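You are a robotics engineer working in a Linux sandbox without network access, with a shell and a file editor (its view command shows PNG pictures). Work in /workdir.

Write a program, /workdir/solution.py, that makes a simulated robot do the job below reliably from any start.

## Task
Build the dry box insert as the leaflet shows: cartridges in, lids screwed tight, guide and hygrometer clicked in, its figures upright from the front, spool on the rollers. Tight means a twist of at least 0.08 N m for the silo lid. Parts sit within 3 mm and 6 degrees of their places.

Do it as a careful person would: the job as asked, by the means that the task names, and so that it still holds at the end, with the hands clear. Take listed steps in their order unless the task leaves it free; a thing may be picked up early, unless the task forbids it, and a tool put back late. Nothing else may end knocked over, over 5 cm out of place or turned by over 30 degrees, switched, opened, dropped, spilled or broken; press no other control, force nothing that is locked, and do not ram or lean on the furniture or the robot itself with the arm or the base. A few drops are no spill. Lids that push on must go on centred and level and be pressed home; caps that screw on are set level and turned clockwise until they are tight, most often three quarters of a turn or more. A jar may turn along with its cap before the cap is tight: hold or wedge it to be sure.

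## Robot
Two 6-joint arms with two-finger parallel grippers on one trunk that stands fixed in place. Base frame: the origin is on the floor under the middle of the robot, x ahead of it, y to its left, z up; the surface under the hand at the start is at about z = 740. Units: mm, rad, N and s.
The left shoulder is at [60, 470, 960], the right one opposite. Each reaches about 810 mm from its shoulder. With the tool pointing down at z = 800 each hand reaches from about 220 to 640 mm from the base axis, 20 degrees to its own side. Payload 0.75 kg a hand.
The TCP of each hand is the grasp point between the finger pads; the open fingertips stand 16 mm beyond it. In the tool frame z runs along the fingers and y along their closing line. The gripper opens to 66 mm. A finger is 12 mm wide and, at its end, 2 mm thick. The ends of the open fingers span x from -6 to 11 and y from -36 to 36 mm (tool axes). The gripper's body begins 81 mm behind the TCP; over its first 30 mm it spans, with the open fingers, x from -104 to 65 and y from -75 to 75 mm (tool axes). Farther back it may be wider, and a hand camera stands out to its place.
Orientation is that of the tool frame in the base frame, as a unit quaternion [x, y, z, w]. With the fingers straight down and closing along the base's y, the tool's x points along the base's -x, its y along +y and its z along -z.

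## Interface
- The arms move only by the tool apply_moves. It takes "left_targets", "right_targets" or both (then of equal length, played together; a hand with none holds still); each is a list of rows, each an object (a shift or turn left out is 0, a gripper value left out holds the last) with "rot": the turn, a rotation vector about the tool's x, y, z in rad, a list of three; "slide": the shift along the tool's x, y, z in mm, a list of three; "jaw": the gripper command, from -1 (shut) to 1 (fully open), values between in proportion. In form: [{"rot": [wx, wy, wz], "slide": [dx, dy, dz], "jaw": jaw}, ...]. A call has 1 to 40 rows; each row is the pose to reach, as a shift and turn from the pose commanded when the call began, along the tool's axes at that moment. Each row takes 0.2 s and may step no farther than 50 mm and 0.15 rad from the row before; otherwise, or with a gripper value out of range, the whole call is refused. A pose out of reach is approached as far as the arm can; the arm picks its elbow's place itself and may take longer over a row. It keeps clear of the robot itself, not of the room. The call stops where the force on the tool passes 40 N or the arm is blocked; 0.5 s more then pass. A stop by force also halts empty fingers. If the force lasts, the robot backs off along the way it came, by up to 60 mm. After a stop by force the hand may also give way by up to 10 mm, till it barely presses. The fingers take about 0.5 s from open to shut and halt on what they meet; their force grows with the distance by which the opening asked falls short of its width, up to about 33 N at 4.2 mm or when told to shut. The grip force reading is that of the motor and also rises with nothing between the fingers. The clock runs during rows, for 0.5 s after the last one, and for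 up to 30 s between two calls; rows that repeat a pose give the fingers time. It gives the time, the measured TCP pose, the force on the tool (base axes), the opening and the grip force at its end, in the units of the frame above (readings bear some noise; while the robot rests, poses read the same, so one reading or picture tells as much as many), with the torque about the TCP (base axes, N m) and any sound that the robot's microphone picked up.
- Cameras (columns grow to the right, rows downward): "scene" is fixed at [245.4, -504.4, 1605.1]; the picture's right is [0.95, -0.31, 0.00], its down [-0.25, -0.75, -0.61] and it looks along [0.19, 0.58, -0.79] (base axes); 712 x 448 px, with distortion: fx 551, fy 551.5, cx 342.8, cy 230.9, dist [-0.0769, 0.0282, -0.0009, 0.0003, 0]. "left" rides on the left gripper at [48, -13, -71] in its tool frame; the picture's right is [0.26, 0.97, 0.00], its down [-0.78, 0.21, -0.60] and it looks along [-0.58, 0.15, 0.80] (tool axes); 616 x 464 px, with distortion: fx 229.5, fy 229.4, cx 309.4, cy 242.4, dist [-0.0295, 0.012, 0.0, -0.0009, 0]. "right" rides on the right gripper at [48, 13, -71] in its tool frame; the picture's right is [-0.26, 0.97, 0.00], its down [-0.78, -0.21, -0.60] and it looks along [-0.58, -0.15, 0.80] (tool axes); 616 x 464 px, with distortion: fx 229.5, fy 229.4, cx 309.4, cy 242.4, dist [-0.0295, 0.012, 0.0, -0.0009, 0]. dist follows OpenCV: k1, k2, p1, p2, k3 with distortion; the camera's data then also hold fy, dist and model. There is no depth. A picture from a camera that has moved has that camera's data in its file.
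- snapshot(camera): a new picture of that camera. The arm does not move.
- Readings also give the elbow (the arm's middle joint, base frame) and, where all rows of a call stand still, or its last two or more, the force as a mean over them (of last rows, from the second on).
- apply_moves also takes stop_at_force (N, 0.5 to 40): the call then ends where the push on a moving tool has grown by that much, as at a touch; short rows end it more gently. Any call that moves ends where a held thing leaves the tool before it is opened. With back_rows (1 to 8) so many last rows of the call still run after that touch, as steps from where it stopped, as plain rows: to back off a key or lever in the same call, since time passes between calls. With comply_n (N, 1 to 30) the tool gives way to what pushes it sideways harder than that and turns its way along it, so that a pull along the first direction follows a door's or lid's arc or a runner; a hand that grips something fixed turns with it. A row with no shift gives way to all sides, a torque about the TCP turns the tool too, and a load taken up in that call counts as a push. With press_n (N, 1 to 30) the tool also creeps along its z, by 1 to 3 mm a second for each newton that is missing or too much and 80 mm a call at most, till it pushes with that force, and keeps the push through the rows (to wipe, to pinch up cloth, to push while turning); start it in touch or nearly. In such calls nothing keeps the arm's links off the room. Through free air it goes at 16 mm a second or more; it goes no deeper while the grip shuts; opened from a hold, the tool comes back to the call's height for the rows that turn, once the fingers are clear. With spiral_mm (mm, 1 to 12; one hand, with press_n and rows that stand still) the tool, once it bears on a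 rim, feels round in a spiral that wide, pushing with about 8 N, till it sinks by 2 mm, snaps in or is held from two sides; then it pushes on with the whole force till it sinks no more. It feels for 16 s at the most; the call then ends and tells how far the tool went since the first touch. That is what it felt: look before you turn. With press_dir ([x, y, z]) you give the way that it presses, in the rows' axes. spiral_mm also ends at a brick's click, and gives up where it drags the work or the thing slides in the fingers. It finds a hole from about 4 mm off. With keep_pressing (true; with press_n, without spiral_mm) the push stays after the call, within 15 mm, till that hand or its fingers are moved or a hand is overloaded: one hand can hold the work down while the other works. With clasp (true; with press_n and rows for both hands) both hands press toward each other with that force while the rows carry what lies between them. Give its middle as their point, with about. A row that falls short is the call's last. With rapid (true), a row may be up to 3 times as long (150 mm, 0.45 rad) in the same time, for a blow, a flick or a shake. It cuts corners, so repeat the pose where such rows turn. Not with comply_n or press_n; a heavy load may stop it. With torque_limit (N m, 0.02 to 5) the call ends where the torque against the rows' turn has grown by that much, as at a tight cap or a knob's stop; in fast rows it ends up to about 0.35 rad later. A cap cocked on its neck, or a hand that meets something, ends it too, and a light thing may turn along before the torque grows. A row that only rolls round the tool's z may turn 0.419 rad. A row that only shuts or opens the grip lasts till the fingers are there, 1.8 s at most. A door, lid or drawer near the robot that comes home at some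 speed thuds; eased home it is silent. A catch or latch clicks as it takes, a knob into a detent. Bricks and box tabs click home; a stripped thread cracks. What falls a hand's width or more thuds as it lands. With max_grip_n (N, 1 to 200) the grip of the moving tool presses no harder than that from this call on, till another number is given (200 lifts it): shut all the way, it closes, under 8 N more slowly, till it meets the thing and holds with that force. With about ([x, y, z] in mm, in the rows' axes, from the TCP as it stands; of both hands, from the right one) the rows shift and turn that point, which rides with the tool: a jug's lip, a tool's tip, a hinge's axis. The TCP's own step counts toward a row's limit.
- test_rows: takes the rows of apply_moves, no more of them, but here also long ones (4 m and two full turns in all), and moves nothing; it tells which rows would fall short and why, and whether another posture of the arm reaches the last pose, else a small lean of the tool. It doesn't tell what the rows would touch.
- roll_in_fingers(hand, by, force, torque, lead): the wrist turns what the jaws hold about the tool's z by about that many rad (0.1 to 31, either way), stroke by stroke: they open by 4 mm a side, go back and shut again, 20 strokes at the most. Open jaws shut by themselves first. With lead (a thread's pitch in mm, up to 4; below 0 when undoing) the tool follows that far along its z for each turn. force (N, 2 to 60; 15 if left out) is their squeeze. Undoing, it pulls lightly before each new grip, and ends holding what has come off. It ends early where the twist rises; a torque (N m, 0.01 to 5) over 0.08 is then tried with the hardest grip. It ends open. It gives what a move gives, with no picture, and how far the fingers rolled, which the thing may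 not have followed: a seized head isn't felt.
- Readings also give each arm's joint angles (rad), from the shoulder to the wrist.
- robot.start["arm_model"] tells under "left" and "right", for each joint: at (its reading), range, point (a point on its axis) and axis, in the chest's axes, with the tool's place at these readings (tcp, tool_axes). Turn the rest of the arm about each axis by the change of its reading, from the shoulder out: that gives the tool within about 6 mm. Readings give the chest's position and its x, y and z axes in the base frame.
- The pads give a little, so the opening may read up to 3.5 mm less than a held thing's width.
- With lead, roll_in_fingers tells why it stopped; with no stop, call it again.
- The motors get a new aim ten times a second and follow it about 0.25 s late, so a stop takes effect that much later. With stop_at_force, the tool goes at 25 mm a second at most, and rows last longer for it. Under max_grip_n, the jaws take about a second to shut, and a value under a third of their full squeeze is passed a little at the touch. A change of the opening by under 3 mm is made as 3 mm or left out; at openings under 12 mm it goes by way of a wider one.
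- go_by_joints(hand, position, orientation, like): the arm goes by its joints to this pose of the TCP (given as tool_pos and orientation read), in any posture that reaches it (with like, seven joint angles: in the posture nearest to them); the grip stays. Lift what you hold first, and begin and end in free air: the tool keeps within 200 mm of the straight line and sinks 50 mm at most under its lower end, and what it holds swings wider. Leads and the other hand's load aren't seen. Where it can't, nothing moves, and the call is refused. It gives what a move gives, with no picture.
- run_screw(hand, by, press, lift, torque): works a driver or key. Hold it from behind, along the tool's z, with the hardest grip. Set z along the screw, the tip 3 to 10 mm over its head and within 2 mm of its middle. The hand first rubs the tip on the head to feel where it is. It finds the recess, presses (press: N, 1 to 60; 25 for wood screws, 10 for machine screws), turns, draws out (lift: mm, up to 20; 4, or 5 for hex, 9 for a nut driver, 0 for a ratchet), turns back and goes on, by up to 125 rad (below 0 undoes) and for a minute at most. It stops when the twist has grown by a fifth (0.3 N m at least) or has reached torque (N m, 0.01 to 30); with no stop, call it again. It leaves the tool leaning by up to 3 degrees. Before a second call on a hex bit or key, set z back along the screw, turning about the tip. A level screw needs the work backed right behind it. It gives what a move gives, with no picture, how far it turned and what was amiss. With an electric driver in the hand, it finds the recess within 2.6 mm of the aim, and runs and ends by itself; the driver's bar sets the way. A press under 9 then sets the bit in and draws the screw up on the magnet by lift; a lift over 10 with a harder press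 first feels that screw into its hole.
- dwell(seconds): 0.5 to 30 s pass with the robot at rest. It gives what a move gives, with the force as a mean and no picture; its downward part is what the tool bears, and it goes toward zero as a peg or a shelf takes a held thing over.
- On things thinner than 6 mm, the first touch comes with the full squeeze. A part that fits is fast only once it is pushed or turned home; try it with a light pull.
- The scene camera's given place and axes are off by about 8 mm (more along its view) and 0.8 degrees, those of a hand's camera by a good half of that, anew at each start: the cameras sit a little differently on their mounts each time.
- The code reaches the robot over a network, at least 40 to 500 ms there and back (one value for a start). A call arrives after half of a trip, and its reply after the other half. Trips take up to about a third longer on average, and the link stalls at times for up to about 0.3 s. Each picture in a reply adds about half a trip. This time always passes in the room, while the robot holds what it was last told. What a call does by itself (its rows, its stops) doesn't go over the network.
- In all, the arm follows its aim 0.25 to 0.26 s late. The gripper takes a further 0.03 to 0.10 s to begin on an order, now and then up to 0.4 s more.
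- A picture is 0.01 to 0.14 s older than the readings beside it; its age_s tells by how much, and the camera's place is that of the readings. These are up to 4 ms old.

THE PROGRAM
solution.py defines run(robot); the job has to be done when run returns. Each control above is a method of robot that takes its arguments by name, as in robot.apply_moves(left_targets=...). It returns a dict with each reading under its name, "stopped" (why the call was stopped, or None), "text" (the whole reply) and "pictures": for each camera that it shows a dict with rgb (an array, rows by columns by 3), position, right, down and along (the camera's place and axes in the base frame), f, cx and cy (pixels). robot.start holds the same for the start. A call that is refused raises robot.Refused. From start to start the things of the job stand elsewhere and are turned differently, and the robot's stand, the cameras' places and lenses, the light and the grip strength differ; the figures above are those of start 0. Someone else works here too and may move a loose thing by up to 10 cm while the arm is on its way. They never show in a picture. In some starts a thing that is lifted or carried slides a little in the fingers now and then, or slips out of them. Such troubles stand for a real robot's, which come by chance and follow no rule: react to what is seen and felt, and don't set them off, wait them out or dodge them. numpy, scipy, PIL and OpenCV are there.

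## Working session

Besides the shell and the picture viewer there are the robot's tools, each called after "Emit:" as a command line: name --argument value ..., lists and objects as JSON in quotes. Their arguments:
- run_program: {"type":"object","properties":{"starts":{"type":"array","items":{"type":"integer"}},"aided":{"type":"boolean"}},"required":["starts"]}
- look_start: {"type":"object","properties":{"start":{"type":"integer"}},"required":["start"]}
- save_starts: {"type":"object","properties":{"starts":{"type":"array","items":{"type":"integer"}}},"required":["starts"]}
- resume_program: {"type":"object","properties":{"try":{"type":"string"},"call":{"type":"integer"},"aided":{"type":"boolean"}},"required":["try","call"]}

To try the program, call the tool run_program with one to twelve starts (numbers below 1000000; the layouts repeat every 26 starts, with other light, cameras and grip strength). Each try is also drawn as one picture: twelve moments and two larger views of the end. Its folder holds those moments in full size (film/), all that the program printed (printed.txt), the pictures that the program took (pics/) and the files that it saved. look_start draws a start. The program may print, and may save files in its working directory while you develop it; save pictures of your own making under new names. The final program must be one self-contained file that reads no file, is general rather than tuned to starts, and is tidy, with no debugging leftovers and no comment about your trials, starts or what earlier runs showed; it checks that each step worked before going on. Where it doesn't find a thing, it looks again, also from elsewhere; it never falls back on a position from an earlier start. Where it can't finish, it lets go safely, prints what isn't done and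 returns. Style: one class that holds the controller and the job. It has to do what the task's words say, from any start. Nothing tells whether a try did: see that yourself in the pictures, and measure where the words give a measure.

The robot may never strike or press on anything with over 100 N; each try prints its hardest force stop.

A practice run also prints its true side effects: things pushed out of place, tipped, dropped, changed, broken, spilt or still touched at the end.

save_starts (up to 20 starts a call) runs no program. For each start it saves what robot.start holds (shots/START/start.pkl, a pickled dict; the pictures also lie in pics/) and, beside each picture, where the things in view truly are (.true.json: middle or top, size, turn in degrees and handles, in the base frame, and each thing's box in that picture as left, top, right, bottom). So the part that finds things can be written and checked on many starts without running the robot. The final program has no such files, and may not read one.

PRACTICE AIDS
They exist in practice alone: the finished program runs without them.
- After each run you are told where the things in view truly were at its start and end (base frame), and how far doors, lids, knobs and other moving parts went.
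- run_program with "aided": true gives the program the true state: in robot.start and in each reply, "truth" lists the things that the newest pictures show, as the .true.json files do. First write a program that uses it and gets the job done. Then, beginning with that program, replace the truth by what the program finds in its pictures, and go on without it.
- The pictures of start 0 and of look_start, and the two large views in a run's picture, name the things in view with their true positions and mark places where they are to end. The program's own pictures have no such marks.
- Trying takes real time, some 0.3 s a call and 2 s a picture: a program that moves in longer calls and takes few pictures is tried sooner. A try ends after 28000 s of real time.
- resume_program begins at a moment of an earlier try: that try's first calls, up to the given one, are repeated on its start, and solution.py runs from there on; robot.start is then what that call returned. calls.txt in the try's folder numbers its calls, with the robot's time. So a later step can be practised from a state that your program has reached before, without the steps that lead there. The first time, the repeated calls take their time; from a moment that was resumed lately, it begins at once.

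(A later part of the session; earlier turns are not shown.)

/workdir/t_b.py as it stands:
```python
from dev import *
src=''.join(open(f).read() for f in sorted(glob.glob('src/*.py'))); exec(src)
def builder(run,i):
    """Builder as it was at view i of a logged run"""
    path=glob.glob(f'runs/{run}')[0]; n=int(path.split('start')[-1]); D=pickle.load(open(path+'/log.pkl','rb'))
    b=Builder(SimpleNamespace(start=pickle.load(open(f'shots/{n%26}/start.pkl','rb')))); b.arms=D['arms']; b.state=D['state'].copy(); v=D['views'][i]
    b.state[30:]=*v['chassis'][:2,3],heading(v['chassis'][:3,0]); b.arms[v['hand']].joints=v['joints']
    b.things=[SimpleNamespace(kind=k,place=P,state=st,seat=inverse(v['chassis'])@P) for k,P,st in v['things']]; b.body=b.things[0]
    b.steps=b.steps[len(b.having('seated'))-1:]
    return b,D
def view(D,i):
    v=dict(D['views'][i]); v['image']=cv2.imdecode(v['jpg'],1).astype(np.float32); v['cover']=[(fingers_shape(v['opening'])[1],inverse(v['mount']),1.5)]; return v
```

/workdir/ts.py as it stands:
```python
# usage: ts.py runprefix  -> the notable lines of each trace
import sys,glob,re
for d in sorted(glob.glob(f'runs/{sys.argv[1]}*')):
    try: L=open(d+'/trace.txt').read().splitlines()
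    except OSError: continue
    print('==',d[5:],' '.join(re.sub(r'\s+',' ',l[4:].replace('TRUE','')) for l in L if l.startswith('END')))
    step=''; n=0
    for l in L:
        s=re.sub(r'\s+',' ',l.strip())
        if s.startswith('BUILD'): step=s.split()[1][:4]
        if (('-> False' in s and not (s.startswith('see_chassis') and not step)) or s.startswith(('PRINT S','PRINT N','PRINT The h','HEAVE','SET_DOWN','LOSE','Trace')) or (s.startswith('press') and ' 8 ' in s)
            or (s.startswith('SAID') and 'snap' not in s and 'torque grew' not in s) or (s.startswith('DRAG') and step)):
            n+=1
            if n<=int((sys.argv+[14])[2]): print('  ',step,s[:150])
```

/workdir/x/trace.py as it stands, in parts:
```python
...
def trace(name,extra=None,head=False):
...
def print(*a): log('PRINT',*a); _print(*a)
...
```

Emit:
run_program --starts '[85,86,87,89,90,91,92,95,96,97]' --aided true

```text
start 85: the program ran to its end; ended at 688 s after 349 calls; force stops 0; side effects: none; picture: runs/029_start85/film.png
truly, at the start (base frame, mm): insert chassis middle [366.0, 13.0, 762.0], turned -29.0 degrees; spool roller middle [428.0, 308.0, 760.0], turned -2.0 degrees; spool roller middle [426.0, 253.0, 760.0], turned -2.0 degrees; desiccant cartridge middle [417.0, -193.0, 767.0], turned -106.0 degrees; desiccant cartridge middle [489.0, -229.0, 767.0], turned -76.0 degrees; sample spool middle [641.0, 314.0, 815.0], turned -98.0 degrees; silo lid middle [563.0, -184.0, 754.0], turned -64.0 degrees; silo lid middle [662.0, -282.0, 754.0], turned 139.0 degrees; hygrometer middle [623.0, -102.0, 750.0], turned 34.0 degrees; filament guide middle [429.0, 360.0, 785.0], turned -92.0 degrees; roller rest middle [427.0, 302.0, 750.0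], turned -92.0 degrees
truly, at the end (base frame, mm): insert chassis middle [349.0, -24.0, 762.0], turned -30.0 degrees; sample spool middle [379.0, -9.0, 832.0], turned 150.0 degrees; silo lid middle [465.0, -58.0, 790.0], turned 171.0 degrees; hygrometer middle [345.0, -68.0, 755.0], turned -29.0 degrees; roller rest middle [426.0, 305.0, 750.0], turned -91.0 degrees
The insert is built.

start 86: the program ran to its end; ended at 574 s after 301 calls; force stops 0; side effects: none; picture: runs/029_start86/film.png
truly, at the start (base frame, mm): insert chassis middle [535.0, -41.0, 762.0], turned 16.0 degrees; spool roller middle [376.0, 238.0, 760.0], turned -21.0 degrees; spool roller middle [357.0, 186.0, 760.0], turned -21.0 degrees; desiccant cartridge middle [462.0, -261.0, 767.0], turned -121.0 degrees; desiccant cartridge middle [402.0, -230.0, 767.0], turned -109.0 degrees; sample spool middle [604.0, 293.0, 815.0], turned -94.0 degrees; silo lid middle [581.0, -199.0, 754.0], turned -102.0 degrees; silo lid middle [593.0, -291.0, 754.0], turned -93.0 degrees; hygrometer middle [666.0, -243.0, 750.0], turned -63.0 degrees; filament guide middle [395.0, 287.0, 785.0], turned -111.0 degrees; roller rest middle [374.0, 232.0, 750.0], turned -111.0 degrees
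truly, at the end (base frame, mm): insert chassis middle [340.0, -38.0, 762.0], turned -37.0 degrees; spool roller middle [339.0, -3.0, 762.0], turned -127.0 degrees; spool roller middle [403.0, -52.0, 762.0], turned -127.0 degrees; sample spool middle [371.0, -27.0, 832.0], turned 143.0 degrees; silo lid middle [450.0, -87.0, 790.0], turned 167.0 degrees; silo lid middle [292.0, 32.0, 790.0], turned 54.0 degrees; hygrometer middle [330.0, -82.0, 755.0], turned -36.0 degrees; filament guide middle [254.0, 60.0, 786.0], turned -35.0 degrees; roller rest middle [374.0, 234.0, 750.0], turned -110.0 degrees; spool chock middle [604.0, 293.0, 752.0], turned -94.0 degrees
The insert is built.

start 87: the program ran to its end; ended at 676 s after 329 calls; force stops 0; side effects: none; picture: runs/029_start87/film.png
truly, at the start (base frame, mm): insert chassis middle [370.0, 14.0, 762.0], turned -99.0 degrees; spool roller middle [470.0, 306.0, 760.0], turned 23.0 degrees; spool roller middle [492.0, 256.0, 760.0], turned 23.0 degrees; desiccant cartridge middle [522.0, -136.0, 767.0], turned -76.0 degrees; desiccant cartridge middle [477.0, -259.0, 767.0], turned -92.0 degrees; sample spool middle [617.0, 222.0, 815.0], turned -92.0 degrees; silo lid middle [601.0, -210.0, 754.0], turned 10.0 degrees; silo lid middle [680.0, -198.0, 754.0], turned 177.0 degrees; hygrometer middle [672.0, -120.0, 750.0], turned -72.0 degrees; filament guide middle [450.0, 354.0, 785.0], turned -67.0 degrees; roller rest middle [473.0, 301.0, 750.0], turned -67.0 degrees; spool chock middle [617.0, 222.0, 752.0], turned -92.0 degrees
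truly, at the end (base frame, mm): insert chassis middle [344.0, -36.0, 762.0], turned -33.0 degrees; spool roller middle [340.0, -2.0, 762.0], turned 57.0 degrees; spool roller middle [409.0, -46.0, 762.0], turned 57.0 degrees; sample spool middle [374.0, -24.0, 832.0], turned 147.0 degrees; silo lid middle [292.0, 31.0, 790.0], turned -93.0 degrees; silo lid middle [457.0, -78.0, 790.0], turned 164.0 degrees; hygrometer middle [337.0, -81.0, 755.0], turned -34.0 degrees; filament guide middle [252.0, 56.0, 786.0], turned -33.0 degrees; roller rest middle [471.0, 302.0, 750.0], turned -67.0 degrees
The insert is built.

start 89: the program ran to its end; ended at 663 s after 333 calls; force stops 0; side effects: none; picture: runs/029_start89/film.png
truly, at the start (base frame, mm): insert chassis middle [536.0, 27.0, 762.0], turned -167.0 degrees; spool roller middle [420.0, 265.0, 760.0], turned 13.0 degrees; spool roller middle [432.0, 211.0, 760.0], turned 13.0 degrees; desiccant cartridge middle [477.0, -111.0, 767.0], turned -58.0 degrees; desiccant cartridge middle [372.0, -140.0, 767.0], turned -81.0 degrees; sample spool middle [616.0, 279.0, 815.0], turned -101.0 degrees; silo lid middle [472.0, -202.0, 754.0], turned -95.0 degrees; silo lid middle [528.0, -298.0, 754.0], turned -59.0 degrees; hygrometer middle [698.0, -214.0, 750.0], turned 47.0 degrees; filament guide middle [409.0, 316.0, 785.0], turned -77.0 degrees; roller rest middle [421.0, 259.0, 750.0], turned -77.0 degrees
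truly, at the end (base frame, mm): insert chassis middle [341.0, -27.0, 762.0], turned -42.0 degrees; spool roller middle [343.0, 8.0, 762.0], turned -132.0 degrees; spool roller middle [403.0, -46.0, 762.0], turned -132.0 degrees; sample spool middle [373.0, -19.0, 832.0], turned 138.0 degrees; silo lid middle [299.0, 47.0, 790.0], turned 30.0 degrees; silo lid middle [446.0, -86.0, 790.0], turned -142.0 degrees; roller rest middle [420.0, 260.0, 750.0], turned -77.0 degrees
The insert is built.

start 90: the program ran to its end; ended at 633 s after 311 calls; force stops 0; side effects: none; picture: runs/029_start90/film.png
truly, at the start (base frame, mm): insert chassis middle [536.0, -56.0, 762.0], turned 176.0 degrees; spool roller middle [400.0, 168.0, 760.0], turned 24.0 degrees; spool roller middle [422.0, 117.0, 760.0], turned 24.0 degrees; desiccant cartridge middle [565.0, -177.0, 767.0], turned -63.0 degrees; desiccant cartridge middle [443.0, -298.0, 767.0], turned 63.0 degrees; sample spool middle [612.0, 237.0, 815.0], turned -53.0 degrees; silo lid middle [539.0, -264.0, 754.0], turned 78.0 degrees; silo lid middle [625.0, -383.0, 754.0], turned -116.0 degrees; hygrometer middle [635.0, -196.0, 750.0], turned -91.0 degrees; filament guide middle [378.0, 215.0, 785.0], turned -66.0 degrees; roller rest middle [402.0, 162.0, 750.0], turned -66.0 degrees; spool chock middle [612.0, 237.0, 752.0], turned -53.0 degrees
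truly, at the end (base frame, mm): insert chassis middle [325.0, -52.0, 762.0], turned -34.0 degrees; spool roller middle [323.0, -17.0, 762.0], turned -124.0 degrees; spool roller middle [389.0, -62.0, 762.0], turned -124.0 degrees; sample spool middle [356.0, -40.0, 832.0], turned 146.0 degrees; silo lid middle [274.0, 16.0, 790.0], turned -133.0 degrees; silo lid middle [438.0, -96.0, 790.0], turned 164.0 degrees; filament guide middle [235.0, 42.0, 786.0], turned -35.0 degrees; roller rest middle [401.0, 165.0, 750.0], turned -65.0 degrees
The insert is built.

start 91: the program ran to its end; ended at 687 s after 341 calls; force stops 0; side effects: none; picture: runs/029_start91/film.png
truly, at the start (base frame, mm): insert chassis middle [417.0, 109.0, 762.0], turned -166.0 degrees; spool roller middle [460.0, 346.0, 760.0], turned -36.0 degrees; spool roller middle [428.0, 301.0, 760.0], turned -36.0 degrees; desiccant cartridge middle [464.0, -23.0, 767.0], turned 1.0 degrees; desiccant cartridge middle [466.0, -223.0, 767.0], turned -89.0 degrees; sample spool middle [601.0, 322.0, 815.0], turned -91.0 degrees; silo lid middle [634.0, -144.0, 754.0], turned -93.0 degrees; silo lid middle [530.0, -199.0, 754.0], turned -49.0 degrees; hygrometer middle [560.0, -87.0, 750.0], turned -64.0 degrees; filament guide middle [490.0, 388.0, 785.0], turned -126.0 degrees; roller rest middle [456.0, 341.0, 750.0], turned -126.0 degrees; spool chock middle [601.0, 322.0, 752.0], turned -91.0 degrees
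truly, at the end (base frame, mm): insert chassis middle [343.0, -50.0, 762.0], turned -33.0 degrees; spool roller middle [340.0, -16.0, 762.0], turned -123.0 degrees; spool roller middle [407.0, -60.0, 762.0], turned -123.0 degrees; sample spool middle [374.0, -37.0, 832.0], turned 147.0 degrees; silo lid middle [456.0, -92.0, 790.0], turned -102.0 degrees; silo lid middle [291.0, 17.0, 790.0], turned 100.0 degrees; filament guide middle [252.0, 42.0, 786.0], turned 147.0 degrees; roller rest middle [457.0, 344.0, 750.0], turned -126.0 degrees; spool chock middle [600.0, 322.0, 752.0], turned -90.0 degrees
The insert is built.

start 92: the program ran to its end; ended at 562 s after 301 calls; force stops 0; side effects: none; picture: runs/029_start92/film.png
truly, at the start (base frame, mm): insert chassis middle [527.0, 32.0, 762.0], turned 71.0 degrees; spool roller middle [433.0, 326.0, 760.0], turned 21.0 degrees; spool roller middle [453.0, 275.0, 760.0], turned 21.0 degrees; desiccant cartridge middle [382.0, -165.0, 767.0], turned -64.0 degrees; desiccant cartridge middle [442.0, -268.0, 767.0], turned -166.0 degrees; sample spool middle [692.0, 284.0, 815.0], turned -100.0 degrees; silo lid middle [577.0, -197.0, 754.0], turned -92.0 degrees; silo lid middle [536.0, -307.0, 754.0], turned 88.0 degrees; hygrometer middle [698.0, -253.0, 750.0], turned -93.0 degrees; filament guide middle [414.0, 375.0, 785.0], turned -69.0 degrees; roller rest middle [435.0, 321.0, 750.0], turned -69.0 degrees
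truly, at the end (base frame, mm): insert chassis middle [340.0, -24.0, 762.0], turned -39.0 degrees; spool roller middle [340.0, 11.0, 762.0], turned -129.0 degrees; spool roller middle [403.0, -40.0, 762.0], turned -129.0 degrees; sample spool middle [371.0, -15.0, 832.0], turned 141.0 degrees; silo lid middle [448.0, -77.0, 790.0], turned 177.0 degrees; roller rest middle [434.0, 322.0, 750.0], turned -69.0 degrees
The insert is built.

start 95: the program ran to its end; ended at 691 s after 327 calls; force stops 0; side effects: none; picture: runs/029_start95/film.png
truly, at the start (base frame, mm): insert chassis middle [548.0, -5.0, 762.0], turned 26.0 degrees; spool roller middle [382.0, 238.0, 760.0], turned 7.0 degrees; spool roller middle [389.0, 183.0, 760.0], turned 7.0 degrees; desiccant cartridge middle [433.0, -218.0, 767.0], turned -80.0 degrees; desiccant cartridge middle [505.0, -231.0, 767.0], turned -3.0 degrees; sample spool middle [622.0, 211.0, 815.0], turned -71.0 degrees; silo lid middle [601.0, -224.0, 754.0], turned -164.0 degrees; silo lid middle [477.0, -323.0, 754.0], turned -125.0 degrees; hygrometer middle [729.0, -242.0, 750.0], turned 153.0 degrees; filament guide middle [376.0, 289.0, 785.0], turned -83.0 degrees; roller rest middle [383.0, 232.0, 750.0], turned -83.0 degrees; spool chock middle [622.0, 211.0, 752.0], turned -71.0 degrees
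truly, at the end (base frame, mm): insert chassis middle [334.0, -38.0, 762.0], turned -33.0 degrees; spool roller middle [331.0, -3.0, 762.0], turned -123.0 degrees; spool roller middle [398.0, -48.0, 762.0], turned -123.0 degrees; sample spool middle [364.0, -25.0, 832.0], turned 147.0 degrees; silo lid middle [447.0, -80.0, 790.0], turned 179.0 degrees; silo lid middle [282.0, 29.0, 790.0], turned 41.0 degrees; filament guide middle [243.0, 55.0, 786.0], turned -33.0 degrees; roller rest middle [382.0, 235.0, 750.0], turned -83.0 degrees
The insert is built.

start 96: the program ran to its end; ended at 600 s after 311 calls; force stops 0; side effects: none; picture: runs/029_start96/film.png
truly, at the start (base frame, mm): insert chassis middle [519.0, 17.0, 762.0], turned -33.0 degrees; spool roller middle [422.0, 260.0, 760.0], turned -7.0 degrees; spool roller middle [416.0, 206.0, 760.0], turned -7.0 degrees; desiccant cartridge middle [443.0, -200.0, 767.0], turned -54.0 degrees; desiccant cartridge middle [408.0, -269.0, 767.0], turned -96.0 degrees; sample spool middle [597.0, 342.0, 815.0], turned -121.0 degrees; silo lid middle [542.0, -164.0, 754.0], turned -108.0 degrees; silo lid middle [511.0, -321.0, 754.0], turned -86.0 degrees; hygrometer middle [704.0, -242.0, 750.0], turned -25.0 degrees; filament guide middle [428.0, 312.0, 785.0], turned -97.0 degrees; roller rest middle [422.0, 254.0, 750.0], turned -97.0 degrees; spool chock middle [597.0, 342.0, 752.0], turned -121.0 degrees
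truly, at the end (base frame, mm): insert chassis middle [350.0, -31.0, 762.0], turned -32.0 degrees; spool roller middle [345.0, 4.0, 762.0], turned -122.0 degrees; spool roller middle [414.0, -38.0, 762.0], turned -122.0 degrees; sample spool middle [380.0, -17.0, 832.0], turned 148.0 degrees; silo lid middle [464.0, -69.0, 790.0], turned 162.0 degrees; roller rest middle [421.0, 257.0, 750.0], turned -96.0 degrees; spool chock middle [596.0, 343.0, 752.0], turned -121.0 degrees
The insert is built.

start 97: the program ran to its end; ended at 622 s after 317 calls; force stops 0; side effects: none; picture: runs/029_start97/film.png
truly, at the start (base frame, mm): insert chassis middle [537.0, -69.0, 762.0], turned -19.0 degrees; spool roller middle [503.0, 162.0, 760.0], turned -31.0 degrees; spool roller middle [475.0, 115.0, 760.0], turned -31.0 degrees; desiccant cartridge middle [466.0, -247.0, 767.0], turned -110.0 degrees; desiccant cartridge middle [363.0, -281.0, 767.0], turned -14.0 degrees; sample spool middle [676.0, 208.0, 815.0], turned -89.0 degrees; silo lid middle [554.0, -266.0, 754.0], turned -66.0 degrees; silo lid middle [561.0, -407.0, 754.0], turned 82.0 degrees; hygrometer middle [669.0, -232.0, 750.0], turned -163.0 degrees; filament guide middle [531.0, 207.0, 785.0], turned -121.0 degrees; roller rest middle [500.0, 157.0, 750.0], turned -121.0 degrees; spool chock middle [676.0, 208.0, 752.0], turned -89.0 degrees
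truly, at the end (base frame, mm): insert chassis middle [344.0, -32.0, 762.0], turned -36.0 degrees; spool roller middle [343.0, 2.0, 762.0], turned -126.0 degrees; spool roller middle [408.0, -46.0, 762.0], turned -126.0 degrees; sample spool middle [375.0, -21.0, 832.0], turned 144.0 degrees; silo lid middle [295.0, 37.0, 790.0], turned 70.0 degrees; silo lid middle [455.0, -80.0, 790.0], turned 17.0 degrees; hygrometer middle [335.0, -77.0, 755.0], turned -37.0 degrees; filament guide middle [257.0, 64.0, 786.0], turned 145.0 degrees
The insert is built.
```

```bash
cd /workdir; python3 ts.py 029 8; python3 t_bias.py 029 | head -14
```

```text
== 029_start85 roller [-41.2 0.3 22. ] y-90 t21 [40.3 1.2 22. ] y-90 t23 cartridge  lid [-99.9 -0.1 36. ] y116 t0 [99. 1.6 36. ] y-159 t0 hygrometer [ 0. -67.1 5. ] y1 t0 guide [-146.9 -0.7 5. ] y1 t0 spool [-0. 1. 92.] y90 t90
   lid SAID right hand out of reach, approached as far as the arm can: row 1 (row 1: the arm can't take that pose from this posture; short by 0.0 mm and 0.05
   lid SET_DOWN right #184 t379
   lid tighten -> False roll -1.72 F[-8. -9. 8.]
   lid tighten -> False roll -1.07 F[-0. -0. 8.]
== 029_start86 roller [-40.4 0.4 22. ] y-90 t22 [40.2 -0.3 22. ] y-90 t7 cartridge  lid [98.8 0.1 36. ] y-156 t0 [-99. 0. 36.] y91 t0 hygrometer [ -0. -68.2 5. ] y1 t0 guide [-146.2 -0.5 5. ] y2 t0 spool [-0.4 0.4 92. ] y90 t90
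   hygr pick -> False open 60.3 pitch 30
== 029_start87 roller [-40.4 -0.7 22. ] y90 t23 [41.5 0. 22. ] y90 t23 cartridge  lid [-98.6 0.9 36. ] y-60 t0 [99.1 -0.7 36. ] y-163 t0 hygrometer [ 0.1 -68.6 5. ] y-1 t0 guide [-145.8 0.1 5. ] y-0 t0 spool [ 0.1 -0.6 92. ] y90 t90
   lid SET_DOWN right #136 t253
   lid SET_DOWN right #192 t399
   guid lower left [-146. 0. 5.] 3 -> False [ 0.4 -0.6 9.1] F[-1. 3. 17.]
   guid SAID the left tool went since the first touch: [-0.6, 0.8, -8.3] | stopped in row 6 (left hand): it sank and bears again, or is held from two sides; t
   guid press left 8 -> None [-147. 1. 6.] F[-0. 1. 9.]
== 029_start89 roller [-40.4 0.3 22. ] y-90 t36 [40.3 0.4 22. ] y-90 t8 cartridge  lid [-99.2 -0.1 36. ] y72 t0 [99. -0.6 36. ] y-100 t0 hygrometer [ -0.1 -68.3 5. ] y0 t0 guide [-145.9 0.9 5. ] y1 t0 spool [-0.1 0.4 92. ] y90 t90
   lid SAID the right tool went since the first touch: [-3.7, -5.7, -8.5]
   lid press right 8 -> None [-98. -5. 36.] F[-0. -0. 10.]
   lid see_chassis v52 -> False 0.08/46 [0. 0. 0.]
   lid see_chassis v52 [-19. 1. 252.] -> False 0.68/304 [0. 0. 0.]
   lid DRAG right [96. 1. 44.] 37 .. #172 t371
   spoo DRAG right [ 40. -34. 30.] 32 .. #280 t579
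== 029_start90 roller [-39.7 0.9 22. ] y-90 t23 [40.2 0.5 22. ] y-90 t7 cartridge  lid [-98.8 0.9 36. ] y-99 t0 [99.8 -0.3 36. ] y-162 t0 hygrometer [ -0.5 -68. 5. ] y1 t0 guide [-145.7 0.6 5. ] y-1 t0 spool [ 0.5 0.3 92. ] y90 t90
   cart lower right [-99. 0. 5.] 33 -> False [-0. 1.2 38.2] F[-0. 1. 13.]
   cart SAID the right tool went since the first touch: [-0.3, 0.4, 0.5]
   cart press right 8 -> None [-100. 2. 7.] F[0. 2. 9.]
   lid SAID the right tool went since the first touch: [-2.1, 1.7, -5.6]
   lid press right 8 -> None [96. 2. 37.] F[ 2. -1. 10.]
   hygr lower right [ 0. -68. 5.] 1 -> False [2.4 1.1 6. ] F[-1. -4. 13.]
   hygr SAID the right tool went since the first touch: [-4.1, -6.8, -5.1]
   hygr press right 8 -> None [ 2. -73. 6.] F[-1. -1. 10.]
== 029_start91 roller [-39.5 -0.1 22. ] y-90 t21 [40.6 -0.5 22. ] y-90 t23 cartridge  lid [99.1 -0.7 36. ] y-69 t0 [-98.6 0.9 36. ] y133 t0 hygrometer [ 0.1 -68.6 5. ] y-1 t0 guide [-144.9 0.6 5. ] y180 t0 spool [ 0.4 0.8 92. ] y90 t90
   lid see_chassis v52 -> False 0.37/168 [0. 0. 0.]
   lid SET_DOWN right #184 t372
   lid SAID the right tool went since the first touch: [0.3, -0.4, -5.7]
   lid press right 8 -> None [99. 0. 38.] F[ 1. -1. 10.]
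   guid lower left [-146. 0. 5.] 3 -> False [ 0.4 -0.5 9.4] F[-3. 5. 17.]
   guid SAID the left tool went since the first touch: [0.0, 0.5, -8.4] | stopped in row 6 (left hand): it sank and bears again, or is held from two sides; th
   guid press left 8 -> None [-146. 0. 6.] F[-1. 3. 9.]
   spoo DRAG right [ 40. -34. 30.] 32 .. #289 t598
== 029_start92 roller [-40.5 0.2 22. ] y-90 t21 [40.5 0.2 22. ] y-90 t7 cartridge  lid [98.8 -0.2 36. ] y-144 t0 [-98.8 0.6 36. ] y-83 t0 hygrometer [ -0.8 -68. 5. ] y0 t0 guide [-145.6 1.3 5. ] y0 t0 spool [-0.1 -0.5 92. ] y90 t90
   cart lower right [-99. 0. 5.] 33 -> False [ 1. 2.4 38.3] F[ -6. -11. 4.]
   cart SAID the right tool went since the first touch: [0.2, -0.2, -39.5] | stopped in row 6 (right hand): it sank and bears again, or is held from two sides
   cart press right 8 -> None [-100. 2. 4.] F[-2. -4. 7.]
== 029_start95 roller [-40.1 0.7 22. ] y-90 t21 [40.6 -0.5 22. ] y-90 t23 cartridge  lid [99.1 -0.7 36. ] y-148 t0 [-98.6 0.9 36. ] y74 t0 hygrometer [ -0.4 -67.7 5. ] y-0 t0 guide [-145.5 1.4 5. ] y-0 t0 spool [-0.4 0.2 92. ] y90 t90
   lid SAID the right tool went since the first touch: [-2.0, 0.9, -6.6]
   lid press right 8 -> None [-101. 2. 37.] F[ 0. 1. 10.]
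   lid SET_DOWN right #180 t397
   hygr SET_DOWN right #235 t525
   guid lower left [-146. 0. 5.] 5 -> False [ 1.5 -1.8 10.5] F[ 0. 2. 10.]
   guid SAID the left tool went since the first touch: [-2.5, 3.1, -10.0] | stopped in row 6 (left hand): it sank and bears again, or is held from two sides; 
   guid press left 8 -> None [-148. 0. 5.] F[-0. 1. 10.]
== 029_start96 roller [-41.3 0. 22. ] y-90 t22 [39.5 1. 22. ] y-90 t8 cartridge  lid [98.3 1.2 36. ] y-166 t0 [-100.1 -0.2 36. ] y97 t0 hygrometer [ -0.3 -67.5 5. ] y0 t0 guide [-146.8 -1. 5. ] y1 t0 spool [-0.5 0.8 92. ] y90 t90
   cart see v40 cartridge@[ 443. -201. 741.] -> False 0.04/4 TRUTH [503.0, -189.0, 767.0] tilt 0
   cart LOSE right cartridge@[ 443. -201. 741.] #114 t206
   cart lose -> False
   cart pick -> False open 52.4 pitch 0
== 029_start97 roller [-39.3 -0.1 22. ] y-90 t22 [41.5 -0.7 22. ] y-90 t23 cartridge  lid [-98.7 0. 36. ] y106 t0 [99.5 -0.6 36. ] y53 t0 hygrometer [ 0.7 -68.7 5. ] y-1 t0 guide [-145.3 -0.5 5. ] y-179 t0 spool [ 0.1 0.1 92. ] y90 t90
   lid see v46 lid@[ 557. -267. 740.] -> False 0.00/0 TRUTH [486.0, -198.0, 754.0] tilt 0
   lid LOSE right lid@[ 557. -267. 740.] #132 t238
   lid lose -> False
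   lid pick -> False open 65.5 pitch 0
   spoo DRAG right [ 40. -34. 30.] 32 .. #264 t534
hygrometer 10 ok 5  cols: vision err(fwd,left,z) hover off(out,left) end off(out,left) pitch tilt
   ok mean [-0.73  0.31  0.24  0.49  0.42  0.49 -0.27 22.1   0.4 ] sd [ 0.34  0.24  0.45  0.6   0.89  0.67  0.23 11.29  0.49]
   bad mean [-0.32 -0.01 -0.46  1.53  0.13  1.67 -0.4  28.82  0.4 ] sd [0.46 0.47 0.4  0.51 0.56 0.61 0.5  9.15 0.49]
lid 20 ok 16  cols: vision err(fwd,left,z) hover off(out,left) end off(out,left) pitch tilt
   ok mean [-0.23 -0.1   0.19 -0.38  0.08 -0.15 -0.29  0.87  0.75] sd [0.77 0.75 0.44 0.71 0.8  0.68 0.42 0.49 0.43]
   bad mean [-0.08  0.61  0.19  0.04  0.42 -0.07  0.12  0.71  0.75] sd [0.41 0.42 0.2  1.06 0.09 0.87 0.75 0.37 0.43]
guide 10 ok 7  cols: vision err(fwd,left,z) hover off(out,left) end off(out,left) pitch tilt
   ok mean [ 0.33  0.51  0.46 -0.44 -0.4  -0.01  0.21 10.93  0.86] sd [0.35 0.94 0.77 1.12 0.44 0.23 0.28 0.25 0.35]
   bad mean [ 0.13  0.62  0.32  0.75  0.15  1.19  0.25 10.88  0.67] sd [0.62 0.48 0.64 1.02 1.11 0.77 0.24 0.32 0.47]
cartridge 20 ok 18  cols: vision err(fwd,left,z) hover off(out,left) end off(out,left) pitch tilt
   ok mean [ 0.   -0.05  0.26  0.   -0.43  0.19 -0.13  1.44  0.28] sd [0.6  0.57 0.9  0.64 0.54 0.54 0.37 3.18 0.45]
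   bad mean [-0.58 -0.11  0.28 -0.2   0.25  1.84  0.29  0.11  0.  ] sd [0.31 0.24 0.48 0.62 0.3  0.76 0.22 0.02 0.  ]
[[-1.  -0.1 -1.2  1.6  0.3  1.  -0.2 19.9  1. ]
 [ 0.4  0.5 -0.3  1.7 -0.5  2.2  0.1 45.   0. ]
```

```bash
cd /workdir && cat t_b.py an_lay.py | head -60; cat > t_slide.py <<'E'
import sys,glob,re,numpy as np
n=0;big=[]
for d in sorted(glob.glob('runs/02[2-9]*')+glob.glob('runs/03*')):
    try: L=open(d+'/trace.txt').read().splitlines()
    except OSError: continue
    last=None; kind=''
    for l in L:
        s=l.strip()
        if s.startswith('PICK'): last=None; kind=s.split()[2].split('@')[0]; n+=1
        m=re.match(r'see_load v(\d+) -> (\w+) \S+ \[(.*?)\] tilt (\S+)',s)
        if m:
            p=np.r_[np.array(m[3].split(),float),float(m[4])]
            if m[2]=='False': big.append((d[5:],kind,m[1],'unseen'))
            elif last is not None and np.abs(p-last).max()>2.0: big.append((d[5:],kind,m[1],(p-last).round(1)))
            last=p
print(n,len(big))
for b in big[:40]: print(*b)
E
python3 t_slide.py
```

```text
from dev import *
src=''.join(open(f).read() for f in sorted(glob.glob('src/*.py'))); exec(src)
def builder(run,i):
    """Builder as it was at view i of a logged run"""
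    path=glob.glob(f'runs/{run}')[0]; n=int(path.split('start')[-1]); D=pickle.load(open(path+'/log.pkl','rb'))
    b=Builder(SimpleNamespace(start=pickle.load(open(f'shots/{n%26}/start.pkl','rb')))); b.arms=D['arms']; b.state=D['state'].copy(); v=D['views'][i]
    b.state[30:]=*v['chassis'][:2,3],heading(v['chassis'][:3,0]); b.arms[v['hand']].joints=v['joints']
    b.things=[SimpleNamespace(kind=k,place=P,state=st,seat=inverse(v['chassis'])@P) for k,P,st in v['things']]; b.body=b.things[0]
    b.steps=b.steps[len(b.having('seated'))-1:]
    return b,D
def view(D,i):
    v=dict(D['views'][i]); v['image']=cv2.imdecode(v['jpg'],1).astype(np.float32); v['cover']=[(fingers_shape(v['opening'])[1],inverse(v['mount']),1.5)]; return v
from dev import *
def layout(n):
    T={}
    for c in('scene','left','right'):
        for t in json.load(open(f'shots/{n}/pics/000_{c}.true.json'))['things']:
            L=T.setdefault(t['name'],[])
            if not any(u['centre']==t['centre'] for u in L): L.append(t)
    return T
SL=np.array([60,470,960.]);SR=np.array([60,-470,960.])
if __name__=='__main__':
  for n in range(26):
    T=layout(n); 
    if 'sample spool' not in T: print(n,'no spool');continue
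    t=T['sample spool'][0]; c=np.array(t['centre']); u=level(np.radians(t['yaw'])); a=np.cross(EZ,u)
    if a@(c-SL)<0:a=-a
    if u@(c-SL)<0:u=-u
    out=[]
    for lean in(0,5,10,15,20):
        best=(1e9,)
        for ti in range(0,61,5):
            z=-EZ*np.cos(np.radians(ti))+u*np.sin(np.radians(ti)); z=z*np.cos(np.radians(lean))+a*np.sin(np.radians(lean))
            d=np.linalg.norm(c+EZ*55-200*z-SL)
            if d<best[0]:best=(d,ti)
        out.append('%3.0f@%2d'%best)
    hub=np.linalg.norm(c+EZ*48-200*a-SL)
    r=lambda name,S,h:[int(np.hypot(*(np.array(t['centre'])-S)[:2])) for t in T.get(name,[])]
    print(n,c[:2],int(t['yaw']),'off-axis %.0f'%np.degrees(np.arccos(a@unit((c-SL)*[1,1,0]))),out,'hub %.0f'%hub,'| rol',r('spool roller',SL,0),'gui',r('filament guide',SL,0),'cart',r('desiccant cartridge',SR,0),'lid',r('silo lid',SR,0),'hyg',r('hygrometer',SR,0))
765 12
022_start45 guide 74 [ 0.9  0.8  3.2 -1. ]
022_start45 guide 99 [ 1.1  0.2  3.2 -1.2]
022_start49 cartridge 43 [ 0.3  0.2 -2.7  0.8]
023_start52 guide 80 [ 6.9 -0.1 -1.8 -8.1]
024_start65 cartridge 43 [ 0.2  0.2 -2.8  0.7]
025_start55 cartridge 46 [-0.2 -0.1  2.4 -0.7]
026_start73 lid 64 [ 0.   0.   0.3 -2.1]
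026_start94 hygrometer 75 [-1.4 -0.4  1.2  2.1]
027_start102 lid 62 [-0.2  0.   0.   2.4]
027_start88 hygrometer 74 [-1.5 -0.4  1.4  2.1]
029_start87 lid 65 [ 0.3 -0.1  0.1 -2.8]
029_start97 cartridge 37 [ 0.4  0.1 -2.1  0.4]
```

```bash
cd /workdir && cat > t_slide2.py <<'E'
import sys,glob,re,numpy as np
H={'cartridge':50,'lid':18,'hygrometer':18,'guide':58}
rows={}
for d in sorted(glob.glob('runs/02[2-9]*')+glob.glob('runs/03*')):
    try: L=open(d+'/trace.txt').read().splitlines()
    except OSError: continue
    first=False
    for l in L:
        s=l.strip()
        if s.startswith('PICK'): first=True; kind=s.split()[2].split('@')[0]
        m=re.match(r'pick +-> True +open (\S+) pitch (\S+)',s)
        if m: pitch=float(m[2])
        m=re.match(r'see_load v(\d+) -> (\w+) \S+ \[(.*?)\] tilt (\S+)',s)
        if m and first and kind in H:
            first=False
            p=np.array(m[3].split(),float); t=np.radians(float(m[4]))
            g=p+H[kind]*np.array([np.sin(t),0,-np.cos(t)])
            rows.setdefault(kind,[]).append((d[5:],m[1],g[0],g[2],abs(np.degrees(t))-pitch))
for k,r in rows.items():
    a=np.array([x[2:] for x in r]); med=np.median(a,0); print(k,len(r),med.round(1),a.std(0).round(1))
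    for x,e in zip(r,a-med):
        if np.abs(e[:2]).max()>3.5 or abs(e[2])>5: print('   ',x[:2],e.round(1))
E
python3 t_slide2.py
```

```text
cartridge 144 [3.4 7.3 0.2] [0.9 1.6 0.2]
    ('025_start70', '45') [-0.2 11.4  0.2]
    ('027_start74', '45') [1.4 4.9 0.3]
    ('029_start87', '36') [-0.3  7.6  0. ]
    ('029_start91', '36') [0.  3.6 0.1]
lid 231 [0.7 7.6 1. ] [1.  1.3 0.8]
    ('022_start45', '56') [-1.3 -4.2  0.9]
    ('023_start60', '59') [-1.2 -4.3  0.8]
    ('026_start74', '69') [-0.6 -0.4  7.6]
hygrometer 75 [2.3 7.8 0.1] [1.1 1.4 0.3]
    ('026_start73', '71') [ 1.9  4.6 -0.3]
    ('026_start99', '67') [ 1.6  3.7 -0.1]
    ('029_start92', '65') [ 2.6  4.9 -0.9]
    ('029_start95', '68') [ 0.7  3.6 -0.5]
guide 69 [3.6 6.8 0.9] [1.1 1.6 0.4]
    ('022_start40', '71') [ 0.1  4.6 -1. ]
    ('022_start50', '76') [ 0.9 -4.1  0.3]
    ('027_start125', '73') [-2.2  5.3 -2.4]
```

```bash
cd /workdir && for p in "025_start70 45" "029_start87 36" "026_start74 69" "027_start125 73"; do set -- $p; echo == $p; grep -n -B9 -A8 "see_load v$2 " runs/$1/trace.txt | cut -c1-150; done
```

```text
== 025_start70 45
86-  see v41 cartridge@[306.  39. 745.] 3 0.10 (3 0.04) -> True 0.88/44 [-99.  -0.   5.]
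87- sits  -> True   TRUE[-99.1   0.4   5. ] y-105 t0
88-BUILD cartridge [99.  0.  5.]  #116 t242
89- PICK right cartridge@[ 446. -201.  740.] [ 448. -200.  798.]  #116 t242
90-  see v42 cartridge@[ 446. -201.  740.] -> True 0.76/65 
91-  see v43 cartridge@[ 444. -201.  741.] -> True 0.89/78 
92-  see v44 cartridge@[ 444. -201.  741.] 2.00 0.03 -> True 0.96/86 
93- pick  -> True  open 28.3 pitch 0
94- HOVER right [99.  0.  5.]  #125 t258
95:  see_load v45 -> True 0.96/69 [ 3.6 -0.2 68.7] tilt -0.4
96-  see_chassis v45 -> True 0.66/144 [0.  0.5 0.1]
97-  see_load v46 -> True 0.85/62 [ 3.6 -0.2 68.7] tilt -0.4
98-  see_chassis v46 -> True 0.53/111 [ 0.  0. -0.]
99- lower right [99.  0.  5.] 33 -> True  [ 0.2  0.3 32.4] F[1. 1. 4.]
100- lower right [99.  0.  5.] 0 -> True  [-0.8 -1.1  0.3] F[-4. -5.  7.]
101- SITS right cartridge@[473. -67. 745.] [99.  0.  5.] 0  #133 t274
102-  see_chassis v47 -> True 0.55/153 [ 0.2 -1.2  0.1]
103-  see v47 cartridge@[474. -67. 745.] 3 0.10 (3 0.04) -> True 0.87/46 [99. -0.  5.]
== 029_start87 36
62-  see v32 roller@[342.  -6. 762.] 3 0.10 (3 0.04) -> True 0.79/137 [-40.   0.  21.]
63- sits  -> True   TRUE[-40.3   0.8  22. ] y90 t30 TRUE[39.9 -0.2 22. ] y90 t23
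64-BUILD cartridge [-99.   0.   5.]  #90 t172
65- PICK right cartridge@[ 473. -263.  740.] [ 475. -261.  798.]  #90 t172
66-  see v33 cartridge@[ 473. -263.  740.] -> True 0.79/69 
67-  see v34 cartridge@[ 472. -262.  740.] -> True 0.89/80 
68-  see v35 cartridge@[ 472. -262.  740.] 2.00 0.03 -> True 0.92/84 
69- pick  -> True  open 28.4 pitch 0
70- HOVER right [-99.   0.   5.]  #100 t195
71:  see_load v36 -> True 0.84/61 [ 2.9 -0.2 64.9] tilt 0.2
72-  see_chassis v36 -> True 0.71/271 [ 0.2 -0.4  0.2]
73-  see_load v37 -> True 0.84/61 [ 2.8 -0.2 65.4] tilt 0.1
74-  see_chassis v37 -> True 0.65/245 [-0.  0. -0.]
75- lower right [-99.   0.   5.] 33 -> True  [-0.1  0.2 33.3] F[-0.  1.  3.]
76- lower right [-99.   0.   5.] 0 -> True  [-0.6 -0.9  0.9] F[-3. -5.  9.]
77- SITS right cartridge@[290.  23. 746.] [-99.   0.   5.] 0  #108 t209
78-  see_chassis v38 -> True 0.67/299 [ 0.4 -0.6  0.1]
79-  see v38 cartridge@[291.  23. 745.] 3 0.10 (3 0.04) -> True 0.88/45 [-99.  -0.   6.]
== 026_start74 69
159-  PICK right lid@[441. -88. 784.] [439. -86. 809.]  #202 t389
160-   see v66 lid@[441. -88. 784.] -> True 1.00/72 [96. -2. 44.]
161-   see v67 lid@[440. -88. 784.] -> True 1.00/72 [96. -1. 44.]
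162-   see v68 lid@[440. -88. 784.] 2.00 0.03 -> True 0.90/91 [96. -1. 43.]
163-  pick  -> True  open 46.4 pitch 0
164-PRINT Setback: the lid isn't in its seat.
165-RECOVER   #211 t402
166-BUILD lid [99.  0. 36.]  #214 t406
167- HOVER right [99.  0. 36.]  #214 t406
168:  see_load v69 -> True 0.76/80 [-2.6 -0.  25. ] tilt 8.6
169-  see_chassis v69 -> True 0.79/78 [-0.1 -0.1  0. ]
170-  see_load v70 -> True 0.83/85 [-3.2 -0.3 25.1] tilt 9.7
171-  see_chassis v70 -> True 0.76/77 [0. 0. 0.]
172- lower right [99.  0. 36.] 15 -> True  [ 0.7  0.9 13.5] F[-7. -8.  0.]
173- lower right [99.  0. 36.] 4.50 -> True  [1.2 0.7 7.6] F[ 1.  0. 11.]
174- SAID the right tool went since the first touch: [-2.9, -3.8, -5.3] | stopped in row 6 (right hand): it sank and bears again, or is held from two 
175- press right 8 -> None  [99. -4. 38.] F[ 1.  2. 10.]
176- FAR right [ 2.7  2.5 13.8] at [441. -91. 874.]
== 027_start125 73
231-BUILD guide [-146.    0.    5.]  #257 t497
232- PICK left guide@[536. 279. 745.] [535. 274. 810.]  #257 t497
233-  see v70 guide@[536. 279. 745.] -> True 0.65/24 
234-  see v70 rest@[534. 220. 741.] -> True 0.94/102 
235-  see v71 guide@[537. 279. 745.] -> True 0.83/75 
236-  see v71 rest@[535. 221. 739.] -> True 0.96/53 
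237-  see v72 guide@[536. 280. 745.] 2.00 0.03 -> True 0.86/81 
238- pick  -> True  open 18.9 pitch 10
239- HOVER left [-146.    0.    5.]  #268 t515
240:  see_load v73 -> True 0.82/82 [-7.2  0.1 69.4] tilt 8.5
241-  see_chassis v73 -> True 0.60/122 [ 0.1  0.9 -0.2]
242-  see_load v74 -> True 0.77/78 [-7.1  0.1 69.4] tilt 8.4
243-  see_chassis v74 -> True 0.62/108 [ 0.1  0.1 -0. ]
244- FAR left [ 0.7 -2.   6.9] at [236. -22. 820.]
245- lower left [-146.    0.    5.] 5 -> False  [ 0.8 -2.2 11.8] F[-1.  1. 11.]
246- SAID the left tool went since the first touch: [-0.6, 4.7, -9.4] | stopped in row 6 (left hand): it sank and bears again, or is held from two sid
247- press left 8 -> None  [-146.    1.    8.] F[-1.  1. 10.]
248- SAID heard: snap
```

```bash
cd /workdir && cat vv.py vc.py | head -50; cat > t_slide3.py <<'E'
import sys,glob,re,numpy as np
rows={}
for d in sorted(glob.glob('runs/02[2-9]*')+glob.glob('runs/03*')):
    try: L=open(d+'/trace.txt').read().splitlines()
    except OSError: continue
    first=False
    for l in L:
        s=l.strip()
        if s.startswith('PICK'): first=True; kind=s.split()[2].split('@')[0]
        m=re.match(r'see_load v(\d+) -> (\w+) \S+ \[(.*?)\] tilt (\S+)',s)
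        if m and first and kind in('roller','spool'):
            first=False
            p=np.array(m[3].split(),float)
            rows.setdefault(kind,[]).append((d[5:],m[1],p[0],abs(p[1]),p[2],float(m[4])))
for k,r in rows.items():
    a=np.array([x[2:] for x in r]); med=np.median(a,0); print(k,len(r),med.round(1),a.std(0).round(1))
    for x,e in zip(r,a-med):
        if np.abs(e[2])>3.2 or (k=='spool' and np.abs(e[:2]).max()>4): print('   ',x[:2],e.round(1))
E
python3 t_slide3.py; python3 vv.py 025_start70 3 0.8 44 45 46
```

```text
# usage: vv.py run cols scale idx...   (overlay with +idx)
from dev import *
from types import SimpleNamespace
D=pickle.load(open(glob.glob(f'runs/{sys.argv[1]}*')[0]+'/log.pkl','rb')); V=D['views']; F={k:m() for k,m in SHAPES.items()}; ims=[]; sc=float(sys.argv[3])
print(len(V),''.join(v['hand'][0] for v in V))
for a in sys.argv[4:]:
    over=a.startswith('+'); i=int(a.lstrip('+')); v=dict(V[i]); v['image']=(v['rgb'] if 'rgb' in v else cv2.imdecode(v['jpg'],1)).astype(np.float32); items=[]
    v['cover']=[(fingers_shape(v['opening'])[1],inverse(v['mount']),1.5)] if v['hand']!='scene' else []
    if over:
        items=[(F[k],inverse(v['cam'])@P) for k,P,st in v['things'] if st!='held']
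        if v['held']: items.append((F[v['held'][0]],inverse(v['mount'])@v['held'][1]))
    im=draw(v,items,2,flip=v['hand']!='scene'); im=cv2.resize(im,(int(616*sc),int(464*sc)),interpolation=cv2.INTER_AREA); cv2.putText(im,str(i),(5,20),0,.6,(0,255,255),2); ims.append(im)
cv2.imwrite('v/a.png',mont(ims,int(sys.argv[2])))
# usage: vc.py kind radius scale cols run:idx[r] ...  crop round the thing's origin, overlay of believed poses (no refit)
from dev import *
F={k:m() for k,m in SHAPES.items()}; kind=sys.argv[1]; rad=int(sys.argv[2]); sc=int(sys.argv[3]); ims=[]; cache={}
for a in sys.argv[5:]:
    run,i=a.split(':'); raw=i.endswith('r')
    if run not in cache: cache[run]=pickle.load(open(glob.glob(f'runs/{run}*')[0]+'/log.pkl','rb'))
    v=dict(cache[run]['views'][int(i.rstrip('r'))]); v['image']=cv2.imdecode(v['jpg'],1).astype(np.float32); v['cover']=[(fingers_shape(v['opening'])[1],inverse(v['mount']),1.5)]
    items=[(k,inverse(v['cam'])@P) for k,P,st in v['things'] if st!='held']
    if v['held']: items.insert(0,(v['held'][0],inverse(v['mount'])@v['held'][1]))
    C=items[0][1] if items[0][0]==kind else min((C for k,C in items if k==kind),key=lambda C:np.linalg.norm((v['mount']@C)[:2,3]))
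    px=project(v,C[:3,3]); im=draw(v,[] if raw else [(F[k],P) for k,P in items],sc,(*px,rad)); cv2.putText(im,a,(5,20),0,.6,(0,255,255),2); ims.append(im)
cv2.imwrite('v/a.png',mont(ims,int(sys.argv[4])))
roller 144 [3.3 0.3 7.9 nan] [3.6 0.1 2.1 nan]
    ('022_start39', '30') [ 1.3 -0.1  5.   nan]
    ('022_start45', '24') [-0.9  0.1  7.3  nan]
    ('022_start50', '25') [ 0.7  0.1 11.   nan]
    ('022_start51', '33') [ 1.1  0.  12.   nan]
    ('023_start52', '33') [0.7 0.1 4.8 nan]
    ('023_start53', '24') [-1.7  0.  -3.6  nan]
    ('023_start55', '27') [-0.1 -0.2 -5.   nan]
    ('024_start55', '27') [ 0.4 -0.2 -3.8  nan]
    ('026_start76', '28') [ 1.   0.  10.1  nan]
    ('026_start99', '27') [-0.8  0.1  6.7  nan]
spool 68 [ 1.4 45.6  3.4 -0.3] [1.  0.3 2.  3.4]
    ('022_start47', '78') [-3.4 -0.1  5.6 11.5]
    ('022_start50', '85') [ 0.  -0.3 -3.7 -3.3]
    ('023_start57', '86') [ 0.  -0.1 -3.7 -3.1]
    ('024_start55', '92') [-0.1  0.  -3.4 -2.9]
    ('025_start73', '86') [-4.2 -1.   7.5  8.9]
    ('026_start99', '82') [-3.2 -0.5  6.  11.5]
    ('027_start125', '80') [-3.4 -1.   7.2  8.9]
95 llllllllllrrrrrrrrlllllllllllllllrrrrrrrrrrrrrrrrrrrrrrrrrrrrrrrrrrrrrrrllllllllllrrrrrrrrrrrrr
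```

View /workdir/v/a.png

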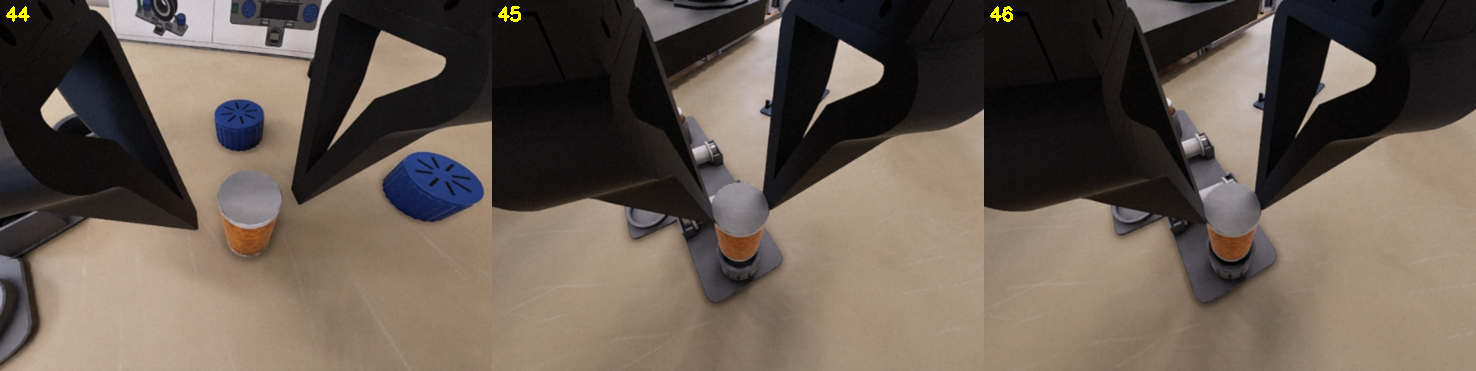

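```bash
cd /workdir && grep -l -i "slipped\|left the tool\|leaves the tool\|thud" runs/*/printed.txt runs/*/trace.txt 2>/dev/null; grep -h "SAID" runs/02[2-9]*/trace.txt | sed 's/[-0-9.]\+/N/g; s/^ *//' | cut -c1-110 | sort | uniq -c | sort -rn | head -20; grep -h "Setback" runs/02[2-9]*/printed.txt | sort | uniq -c
```

```text
runs/027_start78/trace.txt
    172 SAID stopped in row N (right hand): the torque grew by the amount asked; the commanded pose is now the measure
    108 SAID heard: snap
     35 SAID stops so far: N, the hardest at N N
     31 SAID the right tool went since the first touch: [N, N, N]
     22 SAID the left tool went since the first touch: [N, N, N] | heard: snap | stopped in row N (left hand): it sank
     12 SAID the right tool went since the first touch: [N, N, N] | stopped in row N (right hand): it sank and bears a
     11 SAID the left tool went since the first touch: [N, N, N] | stopped in row N (left hand): it sank and bears aga
     11 SAID right hand out of reach, approached as far as the arm can: row N (row N: the arm can't take that pose fro
      5 SAID the right tool went since the first touch: [N, N, N] | heard: snap | stopped in row N (right hand): it sa
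      2 SAID the left tool went since the first touch: [N, N, N]
      1 SAID stops so far: N, the hardest at N N | stopped in row N (left hand): the force on the tool passed its limi
      1 SAID stopped in row N (left hand): the force on the tool passed its limit at N N (the readings are from after 
      1 SAID heard: thud
      6 Setback: it found no way there; nothing moved.
      6 Setback: no guide is to be had.
      5 Setback: no hygrometer is to be had.
     10 Setback: no lid is to be had.
     13 Setback: no spool is to be had.
      2 Setback: the guide can't be brought over its seat.
      1 Setback: the hygrometer isn't home.
      5 Setback: the hygrometer isn't in its seat.
      6 Setback: the lid doesn't come into the fingers.
      3 Setback: the lid isn't in its seat.
      3 Setback: the spool and the chassis don't show together.
      4 Setback: the spool isn't in its seat.
```

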